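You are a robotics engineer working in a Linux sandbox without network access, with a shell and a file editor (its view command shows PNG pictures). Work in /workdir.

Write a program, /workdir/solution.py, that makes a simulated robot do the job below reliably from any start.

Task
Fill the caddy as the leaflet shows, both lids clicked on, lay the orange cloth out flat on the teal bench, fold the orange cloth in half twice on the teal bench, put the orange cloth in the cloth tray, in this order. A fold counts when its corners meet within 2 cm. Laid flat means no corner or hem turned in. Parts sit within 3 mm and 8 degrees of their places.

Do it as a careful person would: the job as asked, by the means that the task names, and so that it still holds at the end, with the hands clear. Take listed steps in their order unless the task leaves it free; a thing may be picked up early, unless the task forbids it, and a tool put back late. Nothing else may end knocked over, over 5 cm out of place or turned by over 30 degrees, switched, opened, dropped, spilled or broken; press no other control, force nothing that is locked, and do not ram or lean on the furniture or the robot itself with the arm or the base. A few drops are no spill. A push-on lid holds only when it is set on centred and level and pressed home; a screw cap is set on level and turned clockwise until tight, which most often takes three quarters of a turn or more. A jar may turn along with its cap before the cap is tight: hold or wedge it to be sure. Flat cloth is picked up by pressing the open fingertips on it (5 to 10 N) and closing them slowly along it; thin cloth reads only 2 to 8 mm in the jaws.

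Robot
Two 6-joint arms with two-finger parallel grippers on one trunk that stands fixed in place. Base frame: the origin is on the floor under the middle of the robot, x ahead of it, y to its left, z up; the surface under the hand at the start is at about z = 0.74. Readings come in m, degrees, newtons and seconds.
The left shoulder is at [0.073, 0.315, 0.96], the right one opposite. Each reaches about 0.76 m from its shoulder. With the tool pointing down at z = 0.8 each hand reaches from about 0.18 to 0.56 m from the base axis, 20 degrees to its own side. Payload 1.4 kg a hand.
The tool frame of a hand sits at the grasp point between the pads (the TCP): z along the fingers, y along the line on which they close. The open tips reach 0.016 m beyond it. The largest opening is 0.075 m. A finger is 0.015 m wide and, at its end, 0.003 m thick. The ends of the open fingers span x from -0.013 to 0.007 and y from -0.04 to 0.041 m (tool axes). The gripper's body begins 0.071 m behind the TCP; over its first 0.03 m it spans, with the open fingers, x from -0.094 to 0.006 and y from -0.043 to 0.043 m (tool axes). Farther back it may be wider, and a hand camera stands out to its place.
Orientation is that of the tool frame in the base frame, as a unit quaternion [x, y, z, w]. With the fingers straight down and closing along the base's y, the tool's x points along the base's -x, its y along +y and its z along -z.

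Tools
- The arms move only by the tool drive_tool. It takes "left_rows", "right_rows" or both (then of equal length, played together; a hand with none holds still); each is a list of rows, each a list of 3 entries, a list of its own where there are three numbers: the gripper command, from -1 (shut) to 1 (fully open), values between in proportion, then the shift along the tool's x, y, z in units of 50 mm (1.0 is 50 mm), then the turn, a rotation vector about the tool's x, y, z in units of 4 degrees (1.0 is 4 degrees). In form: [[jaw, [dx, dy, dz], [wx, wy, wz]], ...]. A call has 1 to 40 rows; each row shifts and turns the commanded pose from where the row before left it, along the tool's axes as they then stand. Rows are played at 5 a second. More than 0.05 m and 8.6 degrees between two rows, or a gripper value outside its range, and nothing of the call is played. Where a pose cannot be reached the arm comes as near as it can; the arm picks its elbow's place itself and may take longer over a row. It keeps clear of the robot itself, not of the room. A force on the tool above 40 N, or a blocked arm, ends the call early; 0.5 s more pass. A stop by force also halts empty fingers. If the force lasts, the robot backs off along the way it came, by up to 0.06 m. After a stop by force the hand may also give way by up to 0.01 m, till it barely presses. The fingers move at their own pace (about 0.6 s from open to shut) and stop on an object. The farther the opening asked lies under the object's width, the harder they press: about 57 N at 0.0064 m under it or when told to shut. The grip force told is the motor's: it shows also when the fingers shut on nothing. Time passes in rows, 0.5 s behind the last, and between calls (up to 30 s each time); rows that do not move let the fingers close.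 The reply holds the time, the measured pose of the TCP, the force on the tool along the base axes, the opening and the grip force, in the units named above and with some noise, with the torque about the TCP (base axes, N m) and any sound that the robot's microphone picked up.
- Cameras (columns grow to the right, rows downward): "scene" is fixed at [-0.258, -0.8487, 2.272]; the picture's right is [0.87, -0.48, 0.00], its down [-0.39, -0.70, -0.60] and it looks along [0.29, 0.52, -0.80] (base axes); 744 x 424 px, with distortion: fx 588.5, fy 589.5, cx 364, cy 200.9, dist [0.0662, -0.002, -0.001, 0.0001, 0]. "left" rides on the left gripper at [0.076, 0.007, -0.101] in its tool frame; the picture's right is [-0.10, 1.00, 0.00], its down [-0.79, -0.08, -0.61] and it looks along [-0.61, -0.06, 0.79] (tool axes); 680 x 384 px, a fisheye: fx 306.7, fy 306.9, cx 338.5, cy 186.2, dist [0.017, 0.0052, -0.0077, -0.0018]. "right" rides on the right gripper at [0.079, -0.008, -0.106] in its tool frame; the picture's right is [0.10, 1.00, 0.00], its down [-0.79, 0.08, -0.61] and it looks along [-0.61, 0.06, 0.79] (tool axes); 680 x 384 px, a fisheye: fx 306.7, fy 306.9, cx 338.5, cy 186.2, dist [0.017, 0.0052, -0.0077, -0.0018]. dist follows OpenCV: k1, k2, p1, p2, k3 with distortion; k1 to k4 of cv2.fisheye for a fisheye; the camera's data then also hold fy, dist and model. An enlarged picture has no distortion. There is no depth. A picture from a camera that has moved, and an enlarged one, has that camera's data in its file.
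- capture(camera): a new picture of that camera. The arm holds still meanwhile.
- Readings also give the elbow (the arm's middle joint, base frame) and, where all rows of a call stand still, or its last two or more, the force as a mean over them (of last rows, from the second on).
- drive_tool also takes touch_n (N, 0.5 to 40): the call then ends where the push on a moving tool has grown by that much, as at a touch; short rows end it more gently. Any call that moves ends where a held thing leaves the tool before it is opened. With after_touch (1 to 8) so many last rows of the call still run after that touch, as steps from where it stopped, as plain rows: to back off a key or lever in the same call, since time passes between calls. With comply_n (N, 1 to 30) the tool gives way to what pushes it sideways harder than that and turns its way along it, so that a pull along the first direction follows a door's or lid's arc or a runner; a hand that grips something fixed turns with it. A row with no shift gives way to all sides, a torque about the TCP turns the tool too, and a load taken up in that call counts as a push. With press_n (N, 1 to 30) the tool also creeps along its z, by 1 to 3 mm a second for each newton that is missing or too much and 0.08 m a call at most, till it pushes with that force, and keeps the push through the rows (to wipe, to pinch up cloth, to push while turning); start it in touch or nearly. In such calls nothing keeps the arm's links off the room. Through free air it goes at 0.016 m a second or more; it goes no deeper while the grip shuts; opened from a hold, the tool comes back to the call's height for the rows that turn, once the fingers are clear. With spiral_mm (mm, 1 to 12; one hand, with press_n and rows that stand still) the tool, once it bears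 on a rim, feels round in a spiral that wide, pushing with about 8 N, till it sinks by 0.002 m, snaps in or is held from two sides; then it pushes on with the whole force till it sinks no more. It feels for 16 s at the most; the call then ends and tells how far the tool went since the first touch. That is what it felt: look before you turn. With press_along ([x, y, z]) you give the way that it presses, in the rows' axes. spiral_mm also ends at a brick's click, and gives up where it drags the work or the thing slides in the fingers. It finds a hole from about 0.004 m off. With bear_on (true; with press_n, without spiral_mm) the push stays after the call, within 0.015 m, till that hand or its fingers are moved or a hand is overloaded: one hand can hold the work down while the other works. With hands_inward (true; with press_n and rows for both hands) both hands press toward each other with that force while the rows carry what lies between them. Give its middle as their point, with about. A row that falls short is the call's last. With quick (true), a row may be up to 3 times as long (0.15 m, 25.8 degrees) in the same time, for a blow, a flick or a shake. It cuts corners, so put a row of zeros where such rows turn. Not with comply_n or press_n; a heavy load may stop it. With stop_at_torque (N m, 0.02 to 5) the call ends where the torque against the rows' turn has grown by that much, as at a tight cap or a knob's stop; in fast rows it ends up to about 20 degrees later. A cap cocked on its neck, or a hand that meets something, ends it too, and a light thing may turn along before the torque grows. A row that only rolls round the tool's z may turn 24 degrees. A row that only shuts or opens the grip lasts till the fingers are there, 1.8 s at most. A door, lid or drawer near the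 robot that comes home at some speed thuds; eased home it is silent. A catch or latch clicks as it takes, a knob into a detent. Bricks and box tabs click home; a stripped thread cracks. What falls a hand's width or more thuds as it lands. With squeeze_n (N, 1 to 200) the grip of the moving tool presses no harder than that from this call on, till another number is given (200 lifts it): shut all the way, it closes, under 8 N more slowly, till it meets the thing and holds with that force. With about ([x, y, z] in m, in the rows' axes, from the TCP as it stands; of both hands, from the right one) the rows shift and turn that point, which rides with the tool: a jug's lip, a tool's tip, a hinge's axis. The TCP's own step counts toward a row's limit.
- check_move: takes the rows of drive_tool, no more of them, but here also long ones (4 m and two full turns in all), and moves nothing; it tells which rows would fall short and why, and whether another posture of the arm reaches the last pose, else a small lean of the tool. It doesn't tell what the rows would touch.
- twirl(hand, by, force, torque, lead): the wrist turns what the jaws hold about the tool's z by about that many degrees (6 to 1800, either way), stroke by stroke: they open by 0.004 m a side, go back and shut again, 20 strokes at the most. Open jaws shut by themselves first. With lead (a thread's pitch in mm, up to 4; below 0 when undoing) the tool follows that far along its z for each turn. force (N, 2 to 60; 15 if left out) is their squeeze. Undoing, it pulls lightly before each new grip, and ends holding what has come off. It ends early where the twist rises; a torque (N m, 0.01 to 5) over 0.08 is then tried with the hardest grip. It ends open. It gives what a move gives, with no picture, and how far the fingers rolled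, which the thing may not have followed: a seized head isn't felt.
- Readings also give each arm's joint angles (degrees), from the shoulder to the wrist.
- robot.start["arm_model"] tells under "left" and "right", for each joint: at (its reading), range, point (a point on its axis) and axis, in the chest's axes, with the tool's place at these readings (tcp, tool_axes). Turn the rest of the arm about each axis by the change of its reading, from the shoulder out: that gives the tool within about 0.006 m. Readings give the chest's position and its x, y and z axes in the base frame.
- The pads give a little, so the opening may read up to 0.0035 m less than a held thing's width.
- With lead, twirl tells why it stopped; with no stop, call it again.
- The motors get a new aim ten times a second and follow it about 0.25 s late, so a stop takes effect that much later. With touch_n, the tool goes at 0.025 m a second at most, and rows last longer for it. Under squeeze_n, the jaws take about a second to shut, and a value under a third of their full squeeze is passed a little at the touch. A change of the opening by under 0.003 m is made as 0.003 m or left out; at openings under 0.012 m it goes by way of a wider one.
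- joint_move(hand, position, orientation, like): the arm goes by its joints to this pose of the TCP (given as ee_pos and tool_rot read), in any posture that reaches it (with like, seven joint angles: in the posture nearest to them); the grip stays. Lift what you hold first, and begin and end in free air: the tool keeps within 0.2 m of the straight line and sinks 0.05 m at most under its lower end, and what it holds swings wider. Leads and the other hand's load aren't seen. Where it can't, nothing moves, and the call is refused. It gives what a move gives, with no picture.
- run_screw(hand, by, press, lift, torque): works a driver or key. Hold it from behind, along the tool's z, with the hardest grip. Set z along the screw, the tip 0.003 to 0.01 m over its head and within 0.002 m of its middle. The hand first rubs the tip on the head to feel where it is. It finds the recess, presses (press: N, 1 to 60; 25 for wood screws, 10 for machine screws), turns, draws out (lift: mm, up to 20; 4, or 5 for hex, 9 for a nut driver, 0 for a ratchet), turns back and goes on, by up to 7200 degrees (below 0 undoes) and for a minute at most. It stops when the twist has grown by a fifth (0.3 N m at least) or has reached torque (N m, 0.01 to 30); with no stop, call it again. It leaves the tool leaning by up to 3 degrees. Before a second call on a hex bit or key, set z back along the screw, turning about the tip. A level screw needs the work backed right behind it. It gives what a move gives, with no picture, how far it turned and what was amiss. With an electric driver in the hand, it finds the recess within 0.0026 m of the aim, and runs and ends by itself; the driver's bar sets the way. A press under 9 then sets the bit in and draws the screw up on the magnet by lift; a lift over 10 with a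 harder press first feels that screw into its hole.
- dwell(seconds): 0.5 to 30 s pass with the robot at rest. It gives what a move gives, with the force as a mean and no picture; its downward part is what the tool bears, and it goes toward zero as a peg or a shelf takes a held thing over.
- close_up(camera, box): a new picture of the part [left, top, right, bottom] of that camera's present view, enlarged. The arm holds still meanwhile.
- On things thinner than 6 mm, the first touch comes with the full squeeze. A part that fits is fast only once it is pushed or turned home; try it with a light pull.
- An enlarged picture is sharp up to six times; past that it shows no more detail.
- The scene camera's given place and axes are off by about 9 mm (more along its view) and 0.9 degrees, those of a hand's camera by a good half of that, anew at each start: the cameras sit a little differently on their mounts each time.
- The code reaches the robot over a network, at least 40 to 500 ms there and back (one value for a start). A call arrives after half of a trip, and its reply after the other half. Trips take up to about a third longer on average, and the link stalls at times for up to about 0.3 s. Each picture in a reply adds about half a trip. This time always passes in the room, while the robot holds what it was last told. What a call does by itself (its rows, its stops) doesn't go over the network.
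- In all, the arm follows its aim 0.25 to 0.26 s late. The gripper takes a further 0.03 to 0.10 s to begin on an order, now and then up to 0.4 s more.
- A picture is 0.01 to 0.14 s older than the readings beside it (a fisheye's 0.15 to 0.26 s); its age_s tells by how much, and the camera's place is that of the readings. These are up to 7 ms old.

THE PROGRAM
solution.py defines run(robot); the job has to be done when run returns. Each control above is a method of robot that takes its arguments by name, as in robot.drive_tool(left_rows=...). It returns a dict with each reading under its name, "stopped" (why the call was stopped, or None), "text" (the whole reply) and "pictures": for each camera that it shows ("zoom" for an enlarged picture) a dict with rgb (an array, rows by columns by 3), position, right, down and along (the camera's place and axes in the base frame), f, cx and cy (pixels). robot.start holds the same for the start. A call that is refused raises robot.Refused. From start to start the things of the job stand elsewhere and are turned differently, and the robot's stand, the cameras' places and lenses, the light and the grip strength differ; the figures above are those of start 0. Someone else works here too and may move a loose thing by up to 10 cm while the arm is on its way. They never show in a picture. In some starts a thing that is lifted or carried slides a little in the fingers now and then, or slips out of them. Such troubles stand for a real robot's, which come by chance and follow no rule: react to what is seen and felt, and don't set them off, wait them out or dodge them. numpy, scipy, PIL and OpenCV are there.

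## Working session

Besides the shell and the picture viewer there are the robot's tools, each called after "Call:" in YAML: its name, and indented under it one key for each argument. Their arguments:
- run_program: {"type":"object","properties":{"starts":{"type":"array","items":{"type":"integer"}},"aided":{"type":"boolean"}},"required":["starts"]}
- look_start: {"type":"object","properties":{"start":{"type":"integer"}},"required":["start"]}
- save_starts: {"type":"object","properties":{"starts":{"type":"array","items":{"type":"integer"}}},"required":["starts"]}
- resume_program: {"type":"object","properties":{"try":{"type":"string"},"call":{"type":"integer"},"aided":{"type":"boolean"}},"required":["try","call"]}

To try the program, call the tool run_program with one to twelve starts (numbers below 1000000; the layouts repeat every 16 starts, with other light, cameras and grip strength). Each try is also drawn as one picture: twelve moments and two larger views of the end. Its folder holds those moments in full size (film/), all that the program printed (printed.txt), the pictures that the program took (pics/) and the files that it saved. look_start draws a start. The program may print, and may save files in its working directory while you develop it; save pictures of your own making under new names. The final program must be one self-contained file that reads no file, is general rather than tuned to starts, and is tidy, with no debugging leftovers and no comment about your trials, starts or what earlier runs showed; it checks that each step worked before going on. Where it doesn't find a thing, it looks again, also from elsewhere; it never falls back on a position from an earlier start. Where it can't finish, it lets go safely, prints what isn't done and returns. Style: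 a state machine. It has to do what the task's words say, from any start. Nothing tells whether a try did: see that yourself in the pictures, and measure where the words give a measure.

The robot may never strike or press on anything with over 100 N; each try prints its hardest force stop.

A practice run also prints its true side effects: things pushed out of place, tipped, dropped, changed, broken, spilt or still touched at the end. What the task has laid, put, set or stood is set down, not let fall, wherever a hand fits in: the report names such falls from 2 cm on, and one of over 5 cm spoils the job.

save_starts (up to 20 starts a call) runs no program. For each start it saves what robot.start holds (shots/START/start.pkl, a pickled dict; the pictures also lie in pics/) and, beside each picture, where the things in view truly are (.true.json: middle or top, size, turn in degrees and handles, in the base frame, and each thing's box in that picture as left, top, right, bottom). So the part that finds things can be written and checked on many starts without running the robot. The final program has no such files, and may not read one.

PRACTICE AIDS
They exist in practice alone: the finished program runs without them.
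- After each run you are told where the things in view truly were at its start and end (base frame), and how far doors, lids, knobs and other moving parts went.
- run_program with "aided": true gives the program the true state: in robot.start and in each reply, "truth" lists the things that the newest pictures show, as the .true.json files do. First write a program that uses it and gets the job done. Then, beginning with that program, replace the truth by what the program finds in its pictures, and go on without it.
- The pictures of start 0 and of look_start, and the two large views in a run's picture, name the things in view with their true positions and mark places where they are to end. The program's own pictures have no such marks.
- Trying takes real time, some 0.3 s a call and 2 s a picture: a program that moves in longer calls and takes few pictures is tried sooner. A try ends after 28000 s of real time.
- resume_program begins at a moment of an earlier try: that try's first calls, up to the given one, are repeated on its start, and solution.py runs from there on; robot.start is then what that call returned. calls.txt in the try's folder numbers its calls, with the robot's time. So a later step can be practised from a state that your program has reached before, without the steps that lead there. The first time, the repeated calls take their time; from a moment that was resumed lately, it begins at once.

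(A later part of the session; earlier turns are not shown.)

```bash
cd /workdir/src; cat p8_job.py; cat z0.py x0.py dbg.py; cat build.sh
```

```text
# --------------------------------------------------------- the state machine

STEPS = ("fill the caddy", "lay the cloth out flat", "fold the cloth twice", "put the cloth in the tray")
MOST_VISITS = {"calibrate": 3, "find_part": 5, "insert_part": 18, "inspect_cloth": 70, "spread_cloth": 25,
               "drag_cloth": 45, "inspect_packet": 30, "recover_cloth": 25}
SETBACKS = (Trouble, ValueError, IndexError, cv2.error)
SEARCH = ((0, 0), (0.12, 0), (0, 0.15), (0, -0.25))


class Job:
    """Each state does one thing, checks it and returns the state that follows. A setback leads to a recovery state."""

    def __init__(self, robot):
        self.hands = Hands(robot)
        self.caddy, self.cloth = Caddy(self.hands), Cloth(self.hands)
        self.steps_done, self.visits = 0, Counter()
        self.part, self.attempts = None, 0
        self.middle = self.shape = self.crease = None
        self.drags = self.misses = 0
        self.slack = 0.0
        self.folded = self.drawn = self.gripped = False

    def run(self, state):
        while state is not None:
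            name = state.__name__
            self.visits[name, self.part] += 1
            if self.visits[name, self.part] > MOST_VISITS.get(name, 12):
                print(f"Giving up: {name} has been tried too often.")
                state = self.finish
            try:
                state = state()
            except SETBACKS as setback:
                print(f"{name}: {setback}")
                state = self.recover_cloth if self.steps_done else self.recover_part if self.part else self.calibrate

    def calibrate(self):
        self.hands.calibrate()
        return self.choose_part

    def choose_part(self):
        self.part = next((name for name in PARTS if name not in self.caddy.seated), None)
        self.attempts = 0
        if self.part is None:
            self.hands.maps.pop("cloth", None)
            self.steps_done, self.middle = 1, self.cloth.site
            return self.find_tray
        return self.take_part if self.part in self.caddy.parts.poses else self.find_part

    def find_part(self):
        self.caddy.survey()
        if self.part in self.caddy.parts.poses:
            return self.take_part
        if PARTS[self.part].on == "caddy" and self.caddy.sits(self.part):
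            self.caddy.seated.append(self.part)
            return self.choose_part
        raise Trouble(f"the {self.part} was not found")

    def take_part(self):
        self.caddy.take(self.part)
        return self.carry_part

    def carry_part(self):
        self.caddy.carry(self.part)
        return self.set_part_down if self.caddy.spot else self.insert_part

    def set_part_down(self):
        self.caddy.set_down(self.part)
        return self.take_part

    def insert_part(self):
        if self.caddy.insert(self.part, self.attempts):
            return self.release_part
        self.attempts += 1
        if self.attempts < 6:
            return self.insert_part
        self.attempts = 0
        self.caddy.divert(self.part)
        return self.carry_part

    def release_part(self):
        """Let go of a part that was felt to go home. Should it not show there, see whether it has come out again."""
        caddy, part = self.caddy, self.part
        caddy.let_go(part, caddy.seat(part).pose)
        if not caddy.sits(part):
            caddy.survey()
            if part in caddy.parts.poses:
                return self.take_part
            print(f"The {part} was felt to go home, but could not be made out in its place.")
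        caddy.seated.append(part)
        caddy.parts.note(part, caddy.seat(part).pose)
        return self.choose_part

    def recover_part(self):
        self.caddy.withdraw(self.part)
        return self.carry_part if self.caddy.holds(self.part) else self.find_part

    def find_tray(self):
        self.cloth.find_tray()
        return self.inspect_cloth

    def find_cloth(self):
        """Look where the cloth was left; after each look in vain, somewhere else."""
        self.misses += 1
        self.shape = self.cloth.see(self.middle + vec(SEARCH[(self.misses - 1) % len(SEARCH)], 0))
        self.middle, self.misses = self.cloth.site, 0
        return self.shape

    def inspect_cloth(self):
        """Decide by the cloth's outline whether it is flat, wants smoothing, or has to be taken up and spread."""
        self.steps_done, self.folded = 1, False
        shape = self.find_cloth()
        uneven, near = shape.unevenness(), shape.is_near()
        placed = near and shape.middles[1, 1] > self.cloth.tray.p[1] + 0.135
        even = uneven < min(0.045 + 0.0015 * self.visits["inspect_cloth", None], 0.07)
        if placed and self.drags and even and not shape.tucks(self.slack).any():
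            self.steps_done = 2
            return self.fold_once
        if shape.centre[1] < self.cloth.tray.p[1] + 0.1:
            return self.shake_out
        stuck = shape.is_narrow() or near and (self.drags >= 4 or self.drags >= 2 and uneven > 0.1)
        return self.spread_cloth if stuck or shape.area < 0.68 * CLOTH ** 2 else self.drag_cloth

    def spread_cloth(self):
        self.slack += 0.001 * self.shape.tucks().any()
        self.middle, self.drags = self.cloth.spread(self.shape), 0
        return self.inspect_cloth

    def shake_out(self):
        self.folded, self.middle = False, self.cloth.site
        self.cloth.shake_out(self.shape)
        return self.inspect_cloth

    def drag_cloth(self):
        self.drags += 1
        self.middle = self.cloth.drag(self.shape, self.shape.is_near())
        return self.inspect_cloth

    def fold_once(self):
        self.drags = 0
        self.crease = self.cloth.fold_once(self.shape, 0.003 * (self.visits["fold_once", None] - 1))
        return self.fold_again

    def fold_again(self):
        self.middle = self.cloth.fold_twice(*self.crease)
        self.folded, self.drawn, self.gripped = True, False, False
        return self.inspect_packet

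    def inspect_packet(self):
        """A packet that is out of square is opened and folded anew. Its crease is bunched once it has been gripped."""
        shape = self.find_cloth()
        self.middle, stowed = shape.centre, self.cloth.in_tray(shape)
        slack = 0.006 + 0.003 * self.visits["fold_again", None] + 0.012 * (not self.drawn) + 0.015 * self.gripped
        if not shape.is_quarter(slack):
            print("The cloth's corners do not meet.")
            return self.shake_out
        self.steps_done = 4 if stowed else 3
        return self.finish if stowed else self.take_packet if self.drawn else self.draw_top

    def draw_top(self):
        self.drawn = True
        self.cloth.draw_top(self.shape)
        return self.inspect_packet

    def take_packet(self):
        self.drawn, self.gripped = False, True
        self.cloth.take_packet(self.shape, self.visits["take_packet", None] - 1)
        return self.stow_packet

    def stow_packet(self):
        self.middle, self.drawn = self.cloth.tray.p, True
        self.cloth.stow()
        return self.inspect_packet

    def recover_cloth(self):
        self.cloth.put_down()
        return self.inspect_packet if self.folded else self.inspect_cloth

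    def finish(self):
        """Set down whatever is still held, take the hands clear and tell what is left undone."""
        with suppress(*SETBACKS):
            if self.part and self.caddy.holds(self.part):
                self.caddy.divert(self.part)
                self.caddy.carry(self.part)
                self.caddy.set_down(self.part)
            elif 0 < self.steps_done < len(STEPS):
                self.cloth.put_down()
        with suppress(*SETBACKS):
            self.hands.park(self.hands.left, self.hands.right)
        undone = STEPS[self.steps_done:]
        print("Not done: " + "; ".join(undone) + "." if undone else "The job is done.")


def run(robot):
    job = Job(robot)
    job.run(job.calibrate)

def nth(first):
    import glob
    return int(_os.environ.get('NTH',0)) if 'FAKE' in globals() else max(int(d.split('/')[-1][:3]) for d in glob.glob('/workdir/runs/[0-9][0-9][0-9]_*'))-first
def aided(m): return bool(getattr(m,'truth',None)) and 'orange cloth' in m.truth
def rect(p,hx,hy,yaw=0):
    q=p+np.array([[1,1,0],[-1,1,0],[-1,-1,0],[1,-1,0.]])*[hx,hy,0]@turn(UP*np.radians(yaw)).T
    return Shape(np.vstack([np.linspace(q[i-1],q[i],100) for i in range(4)])[:,:2])
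_see=Cloth.see
def _s(self,target):
    m=self.hands
    if 'FAKE' in globals():
        try: _see(self,target)
        except Trouble as e:
            if 'not found' not in str(e) and 'not clear' not in str(e): raise
        return rect(target,*SCRIPT.pop(0))
    s=_see(self,target); tag='tray' if target[1]<self.tray.p[1]+.1 else STATE[0][8:]; txt=''; c=s.corners
    if aided(m):
        t=truth(m,'orange cloth'); c=corners(m)
        if tag=='cloth' and s.area>.9*CLOTH**2: m.order=[int(np.argmin(norm((c-k)[:,:2]))) for k in s.corners]
        c=c[getattr(m,'order',slice(None))]; d=norm(c[:,None]-c[None]); e=norm((c[:,None]-c[None])[...,:2])
        txt='open %.2f top %d'%(t['lies_open'],t['top_z']*1e3-740)
        if tag!='cloth': txt+=' MAX %d xy %d %s'%(d.max()*1e3,e.max()*1e3,mm(c-c.mean(0)*[1,1,0]-UP*BENCH_Z))
    log('see',m.calls,tag,s.outline[:,:2],s.tips[:,:2],c)
    say('see',tag,m.calls,'A%.2f U%.3f'%(s.area/CLOTH**2,s.unevenness()),'at',mm(s.centre[:2]),'len',mm(s.lengths),'blunt',mm(norm(s.corners-s.centre)-s.spans),'T'+''.join(str(i) for i in np.flatnonzero(s.tucks())),txt)
    return s
Cloth.see=_s
_pinch=Cloth.pinch
def _p(self,st,*a,**k):
    try: _pinch(self,st,*a,**k)
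    finally: say('  pinch',self.hands.calls,*['%s %.0f/%.0f/%.0f w%.1f %s'%(a.name[0],*a.stance[1:],a.width*1e3,mm(a.stance.tip)) for a,s in st.items()])
def peek(self,tag):
    m=self.hands
    if aided(m) and 'FAKE' not in globals() and PEEK:
        r=m.reply; m.picture('right'); m.reply=r; c=corners(m)[getattr(m,'order',slice(None))]; say('  peek',tag,m.calls,mm(m.right.stance.tip),mm(c-on_bench(m.right.stance.tip)))
PEEK=True
_cf=Cloth.check_flaps
def _c(self,arm,*a):
    if 'FAKE' in globals(): return
    try: _cf(self,arm,*a)
    finally:
        m=self.hands
        if aided(m): c=corners(m)[getattr(m,'order',slice(None))]; say('  flaps',arm.name[0],m.calls,'w%.1f'%(arm.width*1e3),mm((c-on_bench(arm.stance.tip))[[0,3] if arm.name=='left' else [1,2]]))
Cloth.check_flaps=_c
_st=Hands.stances
def _s2(self,wishes,*a,**k):
    r=self.right
    if STATE[0]=='fold_again' and getattr(self,'lean',0) and r in wishes and r.laden: wishes={**wishes,r:wishes[r]._replace(lean=np.interp(wishes[r].yaw,[-20,61,82],[0,35,22]))}
    return _st(self,wishes,*a,**k)
Hands.stances=_s2
_sh=Cloth.shut
def _sh2(self,*a):
    _sh(self,*a)
    if STATE[0]=='take_packet': say('  shut w%.1f %.0f/%.0f/%.0f'%(self.right.width*1e3,*self.right.stance[1:]))
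Cloth.shut=_sh2
_rel=Cloth.release
def _r(self,arms,*a,**k):
    say('  drop',self.hands.calls,*['%s %.0f/%.0f/%.0f w%.1f %s'%(a.name[0],*a.stance[1:],a.width*1e3,mm(a.stance.tip)) for a in arms])
    _rel(self,arms,*a,**k)
Cloth.release=_r
def rel(m,P):
    c=corners(m)[getattr(m,'order',slice(None))]-P; return mm(c)
_far=farthest
def farthest(points,way):
    r=_far(points,way); m=JOB[0].hands
    if STATE[0]=='fold_again': say('     seen',m.calls,mm((r-JOB[0].crease[0])[:2]))
    if STATE[0]=='draw_top' and aided(m) and 'FAKE' not in globals():
        o=JOB[0].shape.corners[3]; arm=m.left; c=corners(m)[getattr(m,'order',slice(None))]
        say('  top',m.calls,arm.name[0],'%.0f/%.0f'%arm.stance[1:3],'tip',mm(arm.stance.tip-o),'hem %.1f'%((r-o)[1]*1e3),mm(c-o))
    return r
_ol=Cloth._outline
def _lo(plan,pictures,*a,**k):
    m=JOB[0].hands
    if STATE[0]=='fold_again':
        P=JOB[0].crease[0]; say('  far',m.calls,'held',mm((m.right.stance.tip-P)),'%.0f/%.0f/%.0f'%m.right.stance[1:],'cam',mm(pictures[0].pose.p-P),rel(m,P) if aided(m) and 'FAKE' not in globals() else '')
    return _ol(plan,pictures,*a,**k)
Cloth._outline=staticmethod(_lo)
if 'FAKE' in globals():
    def _fo(plan,pictures,z=0,least=0,colour=0):
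        if least: return np.array([plan.low]*3)
        if plan is ZONE: return _ol(plan,pictures)
        m=JOB[0].hands; P=JOB[0].crease[0]; h=on_bench(m.right.stance.tip); w=heading(h-P)
        say('  far',m.calls,'held',mm((m.right.stance.tip-P)),'%.0f/%.0f/%.0f'%m.right.stance[1:],'cam',mm(pictures[0].pose.p-P))
        return np.vstack([np.linspace(c,c-d,50) for c in ((h+towards(w)*.01+towards(w-90)*.136)[:2],(P+[.138,.152,0])[:2]) for d in ([.1,0],[0,.1])])
    Cloth._outline=staticmethod(_fo)
    SCRIPT=eval(_os.environ.get('S','[(.09,.11,10),(.12,.13,0),(.14,.08,0),(.12,.13,0),(.15,.12),(.15,.12),(.152,.152),(.076,.076),(.076,.076)]'))
STATE=['']; JOB=[None]
def wrap(name):
    f=getattr(Job,name)
    def g(self):
        m=self.hands; STATE[0]=name; JOB[0]=self; self.next=name
        if name=='find_tray' and getattr(self,'cloth_only',0): m.posts={n:Post(to_world(m.survey.pose_of('caddy'),vec(x,y,.006)),r,.1) for n,(x,y,r) in HOLES.items()}
        if getattr(m,'calls',0)>CAP and self.steps_done<2 and name!='finish': say('CAP'); return None
        if ONCE and name in('inspect_cloth','finish') and self.visits['fold_again',None]: return None
        if name in MARK and hasattr(m,'calls'): checkpoint(m,self,name)
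        elif name not in QUIET: say('>',name,getattr(m,'calls',0),self.part or '')
        try: return f(self)
        except Exception as e:
            say('TROUBLE',name,m.calls,repr(e),[(x.name,x.lineno) for x in _tb.extract_tb(e.__traceback__)][2:] if not isinstance(e,Trouble) else _tb.extract_tb(e.__traceback__)[-2].name,m.reply['text'][:160] if m.reply.get('stopped') else ''); raise
    g.__name__=name; setattr(Job,name,g)
MARK=('choose_part','spread_cloth','drag_cloth','shake_out','fold_once','fold_again','draw_top','take_packet'); QUIET=('inspect_cloth','inspect_packet')
def work(robot):
    for n in [n for n in vars(Job) if n[0]!='_' and n not in('run','find_cloth')]: wrap(n)
    if 'FAKE' in globals() or RESUME:
        if 'FAKE' in globals(): o=begin(robot)
        elif RESUME=='auto': o=restore('/workdir/runs/%s.pkl'%open('/workdir/next.txt').read().split()[nth(FIRST)])
        else: o=restore('/workdir/runs/%s.pkl'%RESUME)
        if isinstance(o,Job): job=o
        else:
            job=Job(robot); job.hands=o; job.caddy=getattr(o,'job',None) or Caddy(o); job.cloth=Cloth(o); job.next='choose_part'
            if 'FAKE' in globals(): o.maps={}; o.truth={}
    else:
        job=Job(robot); job.hands.truth={t['name']:t for t in robot.start.get('truth',[]) if 'centre' in t}; job.next='calibrate'
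    if ONLY=='cloth' and len(job.caddy.seated)<6: job.caddy.seated=list(PARTS); job.cloth_only=True
    if ONLY=='caddy': job.inspect_cloth=job.finish
    tweak(job)
    job.run(getattr(job,job.next))
def tweak(job):
    if ONLY=='cloth' and 'FAKE' not in globals(): job.hands.lean=37*(int(abs(job.hands.robot.start['pictures']['scene']['position'][0])*1e4)%3==0); say('variant lean',job.hands.lean)
ONCE=False
ONLY='all'
CAP=660
def run(robot): guarded(robot, work)
def corners(m): return np.array(truth(m,'orange cloth')['own_corners'])+gauge(m)
def mm(a): return str((np.asarray(a)*1e3).round().astype(int).tolist())
def tell(m,tag):
    t=truth(m,'orange cloth'); say(tag,m.calls,'open',t['lies_open'],'top',t['top_z'],mm(corners(m)))
def _js(s):
    import json; return json.load(open(f'/workdir/shots/{s}/pics/000_scene.true.json'))['things']
def layout(robot):
    if 'FAKE' in globals(): return FAKE
    def key(T): return np.array([t for t in T if t['name']=='orange cloth'][0]['own_corners'])
    k=int(np.argmin([np.abs(key(_js(s))-key(robot.start['truth'])).sum() for s in range(16)]))
    base=_pk.load(open(f'/workdir/shots/{k}/start.pkl','rb'))['pictures']['scene']
    return k+16*int(norm(np.array(base['position'])-robot.start['pictures']['scene']['position'])>1e-3)
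def begin(robot):
    """fresh: calibrate; resumed: the checkpoint whose hands stand as now"""
    import glob
    if 'FAKE' in globals():
        m=restore(glob.glob('/workdir/runs/018_start0/ck*.pkl')[0]); m.posts={}; m.variant=FAKE; m.stage=0
        for a in m.arms.values(): a.told=a.chain.forward(a.q)
        if _os.environ.get('XY'):
            X,Y=map(float,_os.environ['XY'].split(',')); m.survey.state[38:40]=X-.005,Y+.26; m.survey.state[41:43]=X-.105,Y-.4
            m.posts={n:Post(to_world(m.survey.pose_of('caddy'),vec(x,y,.006)),r,.1) for n,(x,y,r) in HOLES.items()}
        return m
    if RESUME=='auto':
        import glob
        q=np.array(robot.start['left_joint angles']+robot.start['right_joint angles']) if 'left_ee_pos' in robot.start else None
        run,call=eval(open('/workdir/next.txt').read())[nth(FIRST)]; ck=sorted(glob.glob('/workdir/runs/%s/ck*.pkl'%run),key=lambda f:int(f.split('ck')[-1][:-4])); m=restore([f for f in ck if int(f.split('ck')[-1][:-4])<=call][-1])
        m.calls=call; m.call('dwell',seconds=.5)
        for a in m.arms.values(): a.jaw=a.width*(a.width>.005); a.astray=True; m.regain(a)
        return m
    if RESUME: return restore('/workdir/runs/%s.pkl'%RESUME)
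    m=Hands(robot); m.variant=layout(robot); m.stage=0; m.calibrate()
    m.truth={**{t['name']:t for t in robot.start['truth'] if 'centre' in t},**m.truth}; checkpoint(m); return m


import pickle as _pk, time as _tm, os as _os, traceback as _tb
LOG = []
def log(*a):
    LOG.append(a)
def say(*a):
    LOG.append(('say', ' '.join(np.array2string(x, precision=4, suppress_small=True, max_line_width=200) if isinstance(x, np.ndarray) else (f'{x:.4f}' if isinstance(x, float) else str(x)) for x in a)))
def dump():
    _pk.dump(LOG, open('log.pkl', 'wb'))
    open('say.txt', 'w').write('\n'.join(e[1] for e in LOG if e[0] == 'say')+'\n')
_call = Motion.call
def _logged(self, control, **arguments):
    r = _call(self, control, **arguments)
    self.calls = getattr(self, 'calls', 0) + 1
    if r.get('truth'): self.truth = {**getattr(self,'truth',{}), **{t['name']: t for t in r['truth'] if 'centre' in t or 'bench' in t['name']}}
    LOG.append(('call', self.calls, control, arguments, r))
    return r
Motion.call = _logged
_look = Hands.look
def _looked(self, arm, *a, **k):
    p = _look(self, arm, *a, **k)
    LOG.append(('look', self.calls, arm.name, tuple(p.pose), tuple(p.tool), p.opening, self.survey.state.copy()))
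    return p
Hands.look = _looked
def truth(m, name):
    return {**{t['name']: t for t in m.robot.start.get('truth', []) if 'centre' in t or 'bench' in t['name']}, **getattr(m, 'truth', {})}[name]
def gauge(m):
    if 'centre' not in truth(m,'cloth tray'): m.truth['cloth tray']['centre']=m.truth['cloth tray']['top']
    return vec((m.survey.pose_of('caddy').p[:2] - truth(m, 'cleaning caddy')['centre'][:2] + m.survey.pose_of('tray').p[:2] - truth(m, 'cloth tray')['centre'][:2]) / 2, 0)
class _P(_pk.Pickler):
    def persistent_id(self, o):
        if o is _ROBOT[0]: return 'robot'
        if isinstance(o, type) and globals().get(o.__name__) is o and o.__module__ == __name__: return 'class:' + o.__name__
class _U(_pk.Unpickler):
    def persistent_load(self, i): return _ROBOT[0] if i == 'robot' else globals()[i[6:]]
_ROBOT = [None]
def checkpoint(m, obj=None, tag=''):
    say('checkpoint', m.calls, tag, 't=%.0f' % m.reply.get('time_s',0))
    reply, m.reply = m.reply, {k: v for k, v in m.reply.items() if k != 'pictures'}
    _P(open('ck%d.pkl' % m.calls, 'wb')).dump(obj or m); m.reply = reply
def restore(path):
    o = _U(open(path, 'rb')).load(); m = getattr(o, 'hands', o)
    m.__dict__.setdefault('maps',{}); m.__dict__.setdefault('snaps',0)
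    for a in m.arms.values(): a.__dict__.setdefault('astray', False); a.chain=Chain(_ROBOT[0].start['arm_model'][a.name], np.array(_ROBOT[0].start['chest position'])) if 'FAKE' in globals() else a.chain
    return o
def guarded(robot, work):
    _ROBOT[0] = robot
    try: work(robot)
    except Exception as e: say("EXC",repr(e),[(f.name,f.lineno) for f in _tb.extract_tb(e.__traceback__)][1:]); print("EXC",repr(e)[:150])
    finally: dump()
#!/bin/bash
cd /workdir/src; cat $(ls p[0-9]_*.py) "$@" > ../solution.py; [ $# -gt 0 ] && echo "RESUME='$R'" >> ../solution.py; python3 -c "import ast;ast.parse(open('../solution.py').read())"
```

```bash
cd /workdir/src; cat p6_caddy.py; cd ../dev; cat c.py; ls ../runs | tail -14; cat ../runs/107_start155/say.txt | cut -c1-260
```

```text
# ------------------------------------------------------------ filling the caddy

PAD = np.array([-0.001, 0.0, 0.009])
YAWS = np.arange(-180.0, 180, 5)
OVERVIEWS = (((0.29, 0.16, -15), (0.29, 0.5, 15), (0.47, 0.54, 10), (0.48, 0.12, -10)),
             ((0.4, 0.0, -60), (0.32, 0.3, -70), (0.32, 0.36, 70), (0.45, 0.62, 50), (0.55, 0.15, 10)))
FIRMLY_HELD = vec(0.0005, 0.0005, 0.0005, 0.004, 0.006)
LOOSELY_HELD = vec(0.005, 0.0007, 0.008, 0.01, 0.1)
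IN_HOLE = vec(0.0006, 0.0006, 0.0005, 0.006, 0.006)
WIDE = (16, 12, 8, 5, 3, 2, 1.5, 1.5)
Berth = namedtuple("Berth", "pose entry")


def holding(hold, place, yaw):
    """The tool's poses that have a held part at a place, turned by these angles about its axis."""
    rot = place.R @ pointing(yaw) @ pointing().T @ hold.R.T
    return Pose(place.p - rot @ hold.p, rot)


class Caddy:
    """Puts the parts in their places with the left hand."""

    def __init__(self, hands):
        self.hands, self.arm, self.parts = hands, hands.left, Parts(hands)
        self.seated, self.hold, self.yaw, self.spot = [], None, 0.0, None

    def seat(self, name):
        """Where a part belongs, and how far above that it first meets its hole or neck."""
        kind = PARTS[name]
        if kind.on == "caddy":
            place = to_world(self.hands.survey.pose_of("caddy"), vec(HOLES[name][:2], kind.seat))
            return Berth(upright(place), FIXTURES["caddy"].height - kind.seat)
        return Berth(joint(self.parts.poses[kind.on], upright(UP * kind.seat)), PARTS[kind.on].height - kind.seat)

    def look(self, held=None):
        """A picture that is posed by the caddy, if that shows."""
        picture = self.parts.look(self.arm, {held: joint(self.arm.pose, self.hold)} if held else {})
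        for name in self.seated:
            self.parts.note(name, self.seat(name).pose)
        return picture

    def _go_and_face(self, target, yaw, distance):
        """Take the camera to a view of a point. False if that is out of reach."""
        goals = (self.hands.viewing(self.arm, target, pointing(yaw, lean), distance) for lean in range(0, 50, 5))
        goal = next(filter(self.arm.comfortable, goals), None)
        if goal is not None:
            self.hands.travel({self.arm: goal}, 0.9, jaws=OPEN, rest=1)
        return goal is not None

    def survey(self):
        """Find the loose parts, from more sides if one of them does not show."""
        pictures, loose = [], sorted(PARTS.keys() - self.seated, key=lambda name: (-PARTS[name].height, name))
        for views in OVERVIEWS:
            for x, y, yaw in views:
                if self._go_and_face(vec(x, y, BENCH_Z), yaw, 0.35):
                    pictures.append(self.look())
            self.parts.chart(pictures)
            for name in loose:
                self.parts.note(name, None)
            for name in loose:
                self.parts.note(name, self.parts.detect(pictures, name))
            if self.parts.poses.keys() == PARTS.keys():
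                break

    def _best_yaw(self, name, hold, place, lift, back, wish, latitude):
        """The cost and the yaw of the best way to hold a part at a place, coming from that much higher and farther back."""
        arm, poses = self.arm, holding(hold, place, YAWS)
        stops = [shifted(poses, (UP * lift - poses.R[..., 2] * back) * part) for part in (0, 0.5, 1)]
        good = np.flatnonzero(arm.comfortable(stops[0]) & arm.comfortable(stops[2]) & (np.abs(poses.R[:, 2, 1]) < 0.05))
        if not len(good):
            return np.inf, 0
        seated = stands(place) and place.p[2] > BENCH_Z + 0.002
        opening, touched = 2 * PARTS[name].radius + 0.012, (name, PARTS[name].on) if seated else (name,)
        clear = np.min([self.hands.clearance(arm, picked(stop, good), opening, touched) for stop in stops], 0)
        room = np.degrees(arm.chain.room(arm.solve(picked(stops[2], good))))
        eyes, middle = carried(picked(poses, good), arm.mount.p[None]), place.p + UP * 0.008
        sight = middle + (eyes - middle) * np.linspace(0.1, 0.7, 13)[:, None]
        view = self.hands.gaps(sight, (*touched, "caddy", "cloth")).min(1)
        costs = ((np.maximum(0.012 - clear, 0) / 0.004) ** 2 + (np.maximum(20 - room, 0) / 10) ** 2 + 100 * (clear < 0)
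                 + (np.degrees(wrapped(np.radians(YAWS[good] - wish))) / latitude) ** 2 + 200 * np.clip(0.012 - view, 0, 0.03))
        return costs.min(), YAWS[good][costs.argmin()]

    def _berth_yaw(self, name, hold, berth):
        return self._best_yaw(name, hold, berth.pose, berth.entry + 0.025, 0, -25, 25 if berth.entry else 200)

    def _stopovers(self, name):
        """Handy places on the bench with room around them: to stand a part up, or else to lay it crosswise first."""
        points = on_bench(Plan((0.3, 0.18), (0.46, 0.5), 0.02).xy.reshape(-1, 2))
        room = np.minimum(*(self.hands.gaps(points + UP * z, [name]) for z in (0.001, -0.1)))
        points = points[np.argsort(0.2 * norm(points[:, :2] - [0.36, 0.3]) - np.minimum(room, 0.08))[:30:6]]
        poses = [upright(point) for point in points]
        if name in self.parts.poses and not stands(self.parts.poses[name]):
            poses += [PARTS[name].lying(point, self.hands.bearing(self.arm, point) + way) for point in points for way in (60, -60)]
        return [Berth(pose, 0.0) for pose in poses]

    def _plan(self, name):
        """A hold that suits both ends of a part's way. Where there is none for its seat, it goes to a stopover first."""
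        kind, place = PARTS[name], self.parts.poses[name]
        back, bearing = max(kind.height - kind.hold + 0.02, 0.04), self.hands.bearing(self.arm, place.p)
        for spot in [None] * int(stands(place)) + self._stopovers(name):
            plans = []
            for lean in range(-120, 121, 5) if spot else range(0, 33, 4):
                axes = pointing(0, lean).T
                hold = Pose(PAD - axes[:, 2] * (kind.hold + abs(lean) * 5e-5), axes)
                cost, yaw = self._best_yaw(name, hold, place, 0, back, bearing, 70 if stands(place) else 1000)
                if cost < 100:
                    cost += self._berth_yaw(name, hold, spot or self.seat(name))[0] + ((lean - 12) / 14) ** 2 * stands(place)
                plans.append((cost, hold, yaw))
            cost, hold, yaw = min(plans, key=lambda plan: plan[0])
            if cost < 100:
                self.spot = spot
                return hold, yaw, upright(-UP * back)
        raise Trouble(f"there is no way to take the {name}")

    def _opening(self, name, poses):
        """The widest opening that leaves room to the neighbours."""
        for spare in (0.034, 0.026, 0.02, 0.014, 0.009):
            opening = min(2 * PARTS[name].radius + spare, OPEN)
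            if self.hands.clearance(self.arm, stacked(poses), opening, (name, PARTS[name].on, "caddy")).min() > 0.005:
                break
        return opening

    def _sight(self, name):
        """Where the loose part is now, in the arm's own reckoning."""
        pose, share = self.parts.fit([self.hands.look(self.arm)], name, self.parts.poses[name], reaches=WIDE)
        self.parts.note(name, PARTS[name].at_rest(pose) if share > 0.35 else None)
        if name not in self.parts.poses:
            raise Trouble(f"the {name} is not where it was")
        return Pose(pose.p, self.parts.poses[name].R)

    def take(self, name):
        hands, arm, kind = self.hands, self.arm, PARTS[name]
        self.parts.tried.append((name, self.parts.poses[name].p))
        hold, yaw, way_out = self._plan(name)
        goal = holding(hold, self.parts.poses[name], yaw)
        hands.travel({arm: joint(goal, way_out)}, 0.88, jaws=self._opening(name, [goal, joint(goal, way_out)]), rest=1)
        goal = holding(hold, self._sight(name), yaw)
        hands.straight({arm: joint(goal, way_out)}, rest=1)
        hands.straight({arm: goal}, 0.01, rest=1)
        goal = holding(hold, self._sight(name), yaw)
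        hands.settle({arm: goal}, 0.001, 3, PAD)
        hands.grip([arm], 2 * kind.radius + 0.006, 2)
        hands.grip([arm], 0.0, squeeze_n=kind.squeeze)
        self.hold = relative(arm.pose, joint(goal, hold))
        self.hold = Pose(self.hold.p * [1, 0, 1], turn(turn_of(self.hold.R @ hold.R.T) * [0, 1, 0]) @ hold.R)
        self._check_hold(name)
        self.parts.note(name, None)
        hands.straight({arm: hands.raised(arm, arm.pose, arm.pose.p[2] + 0.04)}, 0.008, rest=1)
        self._check_hold(name)
        self._see_hold(hands.look(arm), name)

    def holds(self, name):
        return self.arm.laden and 0.55 < self.arm.width / (2 * PARTS[name].radius) < 1.15

    def _check_hold(self, name):
        if not self.holds(name):
            raise Trouble(f"the {name} is not in the fingers")

    def carry(self, name):
        """Bring the held part over its place, no higher than the things on the way ask for."""
        hands, arm, berth = self.hands, self.arm, self.spot or self.seat(name)
        self.yaw = self._berth_yaw(name, self.hold, berth)[1]
        aside = hands.survey.pose_of("caddy").R[:, 1] * (-0.008 if PARTS[name].on == "caddy" else 0)
        goal = holding(self.hold, shifted(berth.pose, UP * (berth.entry + 0.025) + aside), self.yaw)
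        points = to_world(self.hold, PARTS[name].rings.points[::3])
        for height in max(arm.pose.p[2], goal.p[2]) + np.arange(0, 0.13, 0.015):
            ends = [hands.raised(arm, pose, height) for pose in (arm.pose, goal)]
            way = stacked([arm.true_pose(q, arm.errors) for q in np.linspace(*map(arm.solve, ends), 25)])
            swept = carried(way, points)
            if min(hands.clearance(arm, way, arm.width).min(), hands.gaps(swept).min(), swept[..., 2].min() - BENCH_Z) > 0.02:
                break
        for move, pose, step in zip((hands.straight, hands.swing, hands.straight), ends + [goal], (0.015, 0.025, 0.012)):
            if norm(pose.p - arm.pose.p) > 0.004:
                move({arm: pose}, step, rest=1)
                self._check_hold(name)

    def _see_hold(self, picture, name):
        """Refine how the part sits in the fingers, and follow it if it has slid."""
        pose, width = joint(picture.tool, self.hold), self.arm.width
        best, share = self.parts.fit([picture], name, pose, FIRMLY_HELD, reaches=WIDE[4:], width=width)
        if share < 0.7:
            slides = np.arange(0, min(PARTS[name].height - PARTS[name].hold, 0.036), 0.006)
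            slid, better = max((self.parts.fit([picture], name, shifted(pose, -UP * slide), LOOSELY_HELD, reaches=WIDE, width=width)
                                for slide in slides), key=lambda fit: fit[1])
            if better > max(share + 0.25, 0.6):
                best = slid
        self.hold = relative(picture.tool, best)

    def _aim(self, name):
        """Where the held part's seat is, in the arm's own reckoning."""
        host, expected = PARTS[name].on, self.seat(name).pose
        picture = self.look(name)
        if norm(self.seat(name).pose.p - expected.p) > 0.012:
            raise Trouble("the caddy has been moved")
        self._see_hold(picture, name)
        if host in PARTS:
            self.parts.note(host, self.parts.fit([picture], host, self.seat(host).pose, IN_HOLE,
                                                 {name: joint(picture.tool, self.hold)})[0])
        return upright(joint(self.arm.pose, relative(picture.tool, self.seat(name).pose)).p)

    def _height(self, place):
        return to_world(self.arm.pose, self.hold.p)[2] - place.p[2]

    def _hover(self, place, height, tries):
        goal = holding(self.hold, shifted(place, UP * height), self.yaw)
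        self.hands.edge_in(self.arm, goal, -0.018 * UP, self.hold.p, tries)

    def _lower(self, place, height):
        """Lower the held part to a height over a place; gives by how much it stays above that."""
        self.hands.go_on(self.arm, UP * (height - self._height(place)), 0.003)
        return self._height(place) - height

    def _press(self, force):
        """Press the held part down, then ease off."""
        hands, arm, lead = self.hands, self.arm, self.arm.lag
        hands.push({arm: -UP * force}, self.hold.p, 3 + int(force / 5))
        pressing, easy = arm.q + arm.lag, arm.q + lead
        hands.play({arm: [(arm.chain.forward(q), arm.jaw) for q in np.linspace(pressing, easy, 5)[1:]]})

    def insert(self, name, attempt):
        """Lower the held part into its hole, or click it onto its neck. If that fails, lift it clear and give False."""
        hands, arm, entry, snaps = self.hands, self.arm, self.seat(name).entry, self.hands.snaps
        for height, tries in ((0.007, 1), (0.003, 5)):
            seat = shifted(self._aim(name), towards(137 * attempt) * 0.0012 * (attempt > 1))
            self._hover(seat, entry + height, tries)
        self._check_hold(name)
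        if PARTS[name].on in PARTS:
            self._lower(seat, 0.0)
            for force in (18, 26):
                if hands.snaps == snaps and norm((to_world(arm.pose, self.hold.p) - seat.p)[:2]) < 0.004:
                    self._press(force)
            done = hands.snaps > snaps
        else:
            done = self._lower(seat, entry - 0.009) < 0.005 and self._lower(seat, -0.001) < 0.015
            if done:
                self._press(5)
                done = self._height(seat) < 0.004
        if not done:
            hands.straight({arm: holding(self.hold, shifted(seat, UP * (entry + 0.018)), self.yaw)}, 0.005, rest=1)
        return done

    def divert(self, name):
        """Send the held part to a stopover instead of its seat."""
        self.spot = min(self._stopovers(name), key=lambda berth: self._berth_yaw(name, self.hold, berth)[0])

    def set_down(self, name):
        """Put the held part down at the stopover that it has been carried to."""
        self._see_hold(self.hands.look(self.arm), name)
        self._hover(self.spot.pose, 0.006, 1)
        self._lower(self.spot.pose, -0.002)
        self._press(2)
        self.let_go(name, PARTS[name].at_rest(joint(self.arm.pose, self.hold)))

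    def let_go(self, name, pose):
        hands, arm = self.hands, self.arm
        clear = hands.raised(arm, arm.pose, arm.pose.p[2] + PARTS[name].height - PARTS[name].hold + 0.025)
        hands.grip([arm], self._opening(name, [arm.pose, clear]), squeeze_n=200)
        self.parts.note(name, pose)
        hands.straight({arm: clear}, 0.008, rest=1)

    def withdraw(self, name):
        """Lift the hand clear; unless it holds the part properly, it first lets go."""
        hands, arm = self.hands, self.arm
        if not self.holds(name):
            hands.grip([arm], min(arm.width + 0.008, OPEN), squeeze_n=200)
        self.parts.note(name, None)
        hands.straight({arm: hands.raised(arm, arm.pose, 0.9)}, 0.01)

    def sits(self, name):
        """Whether a part shows in its place, from where the hand is or else from one of two other sides."""
        for yaw in (None, -40, 20):
            if yaw is not None:
                self._go_and_face(self.seat(name).pose.p, yaw, 0.26)
            if self.parts.fit([self.look()], name, self.seat(name).pose, IN_HOLE * 2, reaches=WIDE[3:])[1] > 0.4:
                return True
        return False
import sys,pickle
LOG=pickle.load(open(f'/workdir/runs/{sys.argv[1]}/log.pkl','rb'))
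for e in LOG:
    if e[0]=='call' and int(sys.argv[2])<=e[1]<=int(sys.argv[3]):
        r=e[4]; t=[l for l in r['text'].split('\n') if not l.startswith(('left_','right_','time_s','chest'))]
        print(e[1],e[2],{k:(len(v) if k.endswith('rows') else v) for k,v in e[3].items() if k not in('position','orientation')},r.get('left_ee_pos'),r.get('right_ee_pos'),' '.join(t)[:200] if e[2]!='capture' else '')
106_start140
106_start143
107_start144
107_start145
107_start147
107_start149
107_start150
107_start151
107_start153
107_start154
107_start155
107_start157
107_start158
107_start167
> calibrate 0 
checkpoint 32 choose_part t=63
> find_part 32 dispenser
> take_part 40 dispenser
> carry_part 53 dispenser
> insert_part 56 dispenser
> insert_part 66 dispenser
TROUBLE insert_part 68 Trouble('a move was stopped: stopped in row 18 (left hand): the held thing left the tool; the commanded pose is now the measured one') _hover time_s: 140.2
left_ee_pos: [0.5103, 0.3824, 0.8117]
left_tool_rot: [0.164, 0.982, -0.035, 0.085]
left_force: [-0.4, 0.5, 5.4]
left_torque: [0.03, -0.03, -0.03]

> recover_part 68 dispenser
> find_part 70 dispenser
TROUBLE find_part 96 Trouble('the dispenser was not found') g 
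> recover_part 96 dispenser
> find_part 98 dispenser
TROUBLE find_part 123 Trouble('the dispenser was not found') g 
> recover_part 123 dispenser
> find_part 125 dispenser
TROUBLE find_part 151 Trouble('the dispenser was not found') g 
> recover_part 151 dispenser
> find_part 153 dispenser
TROUBLE find_part 178 Trouble('the dispenser was not found') g 
> recover_part 178 dispenser
> finish 180 dispenser
```

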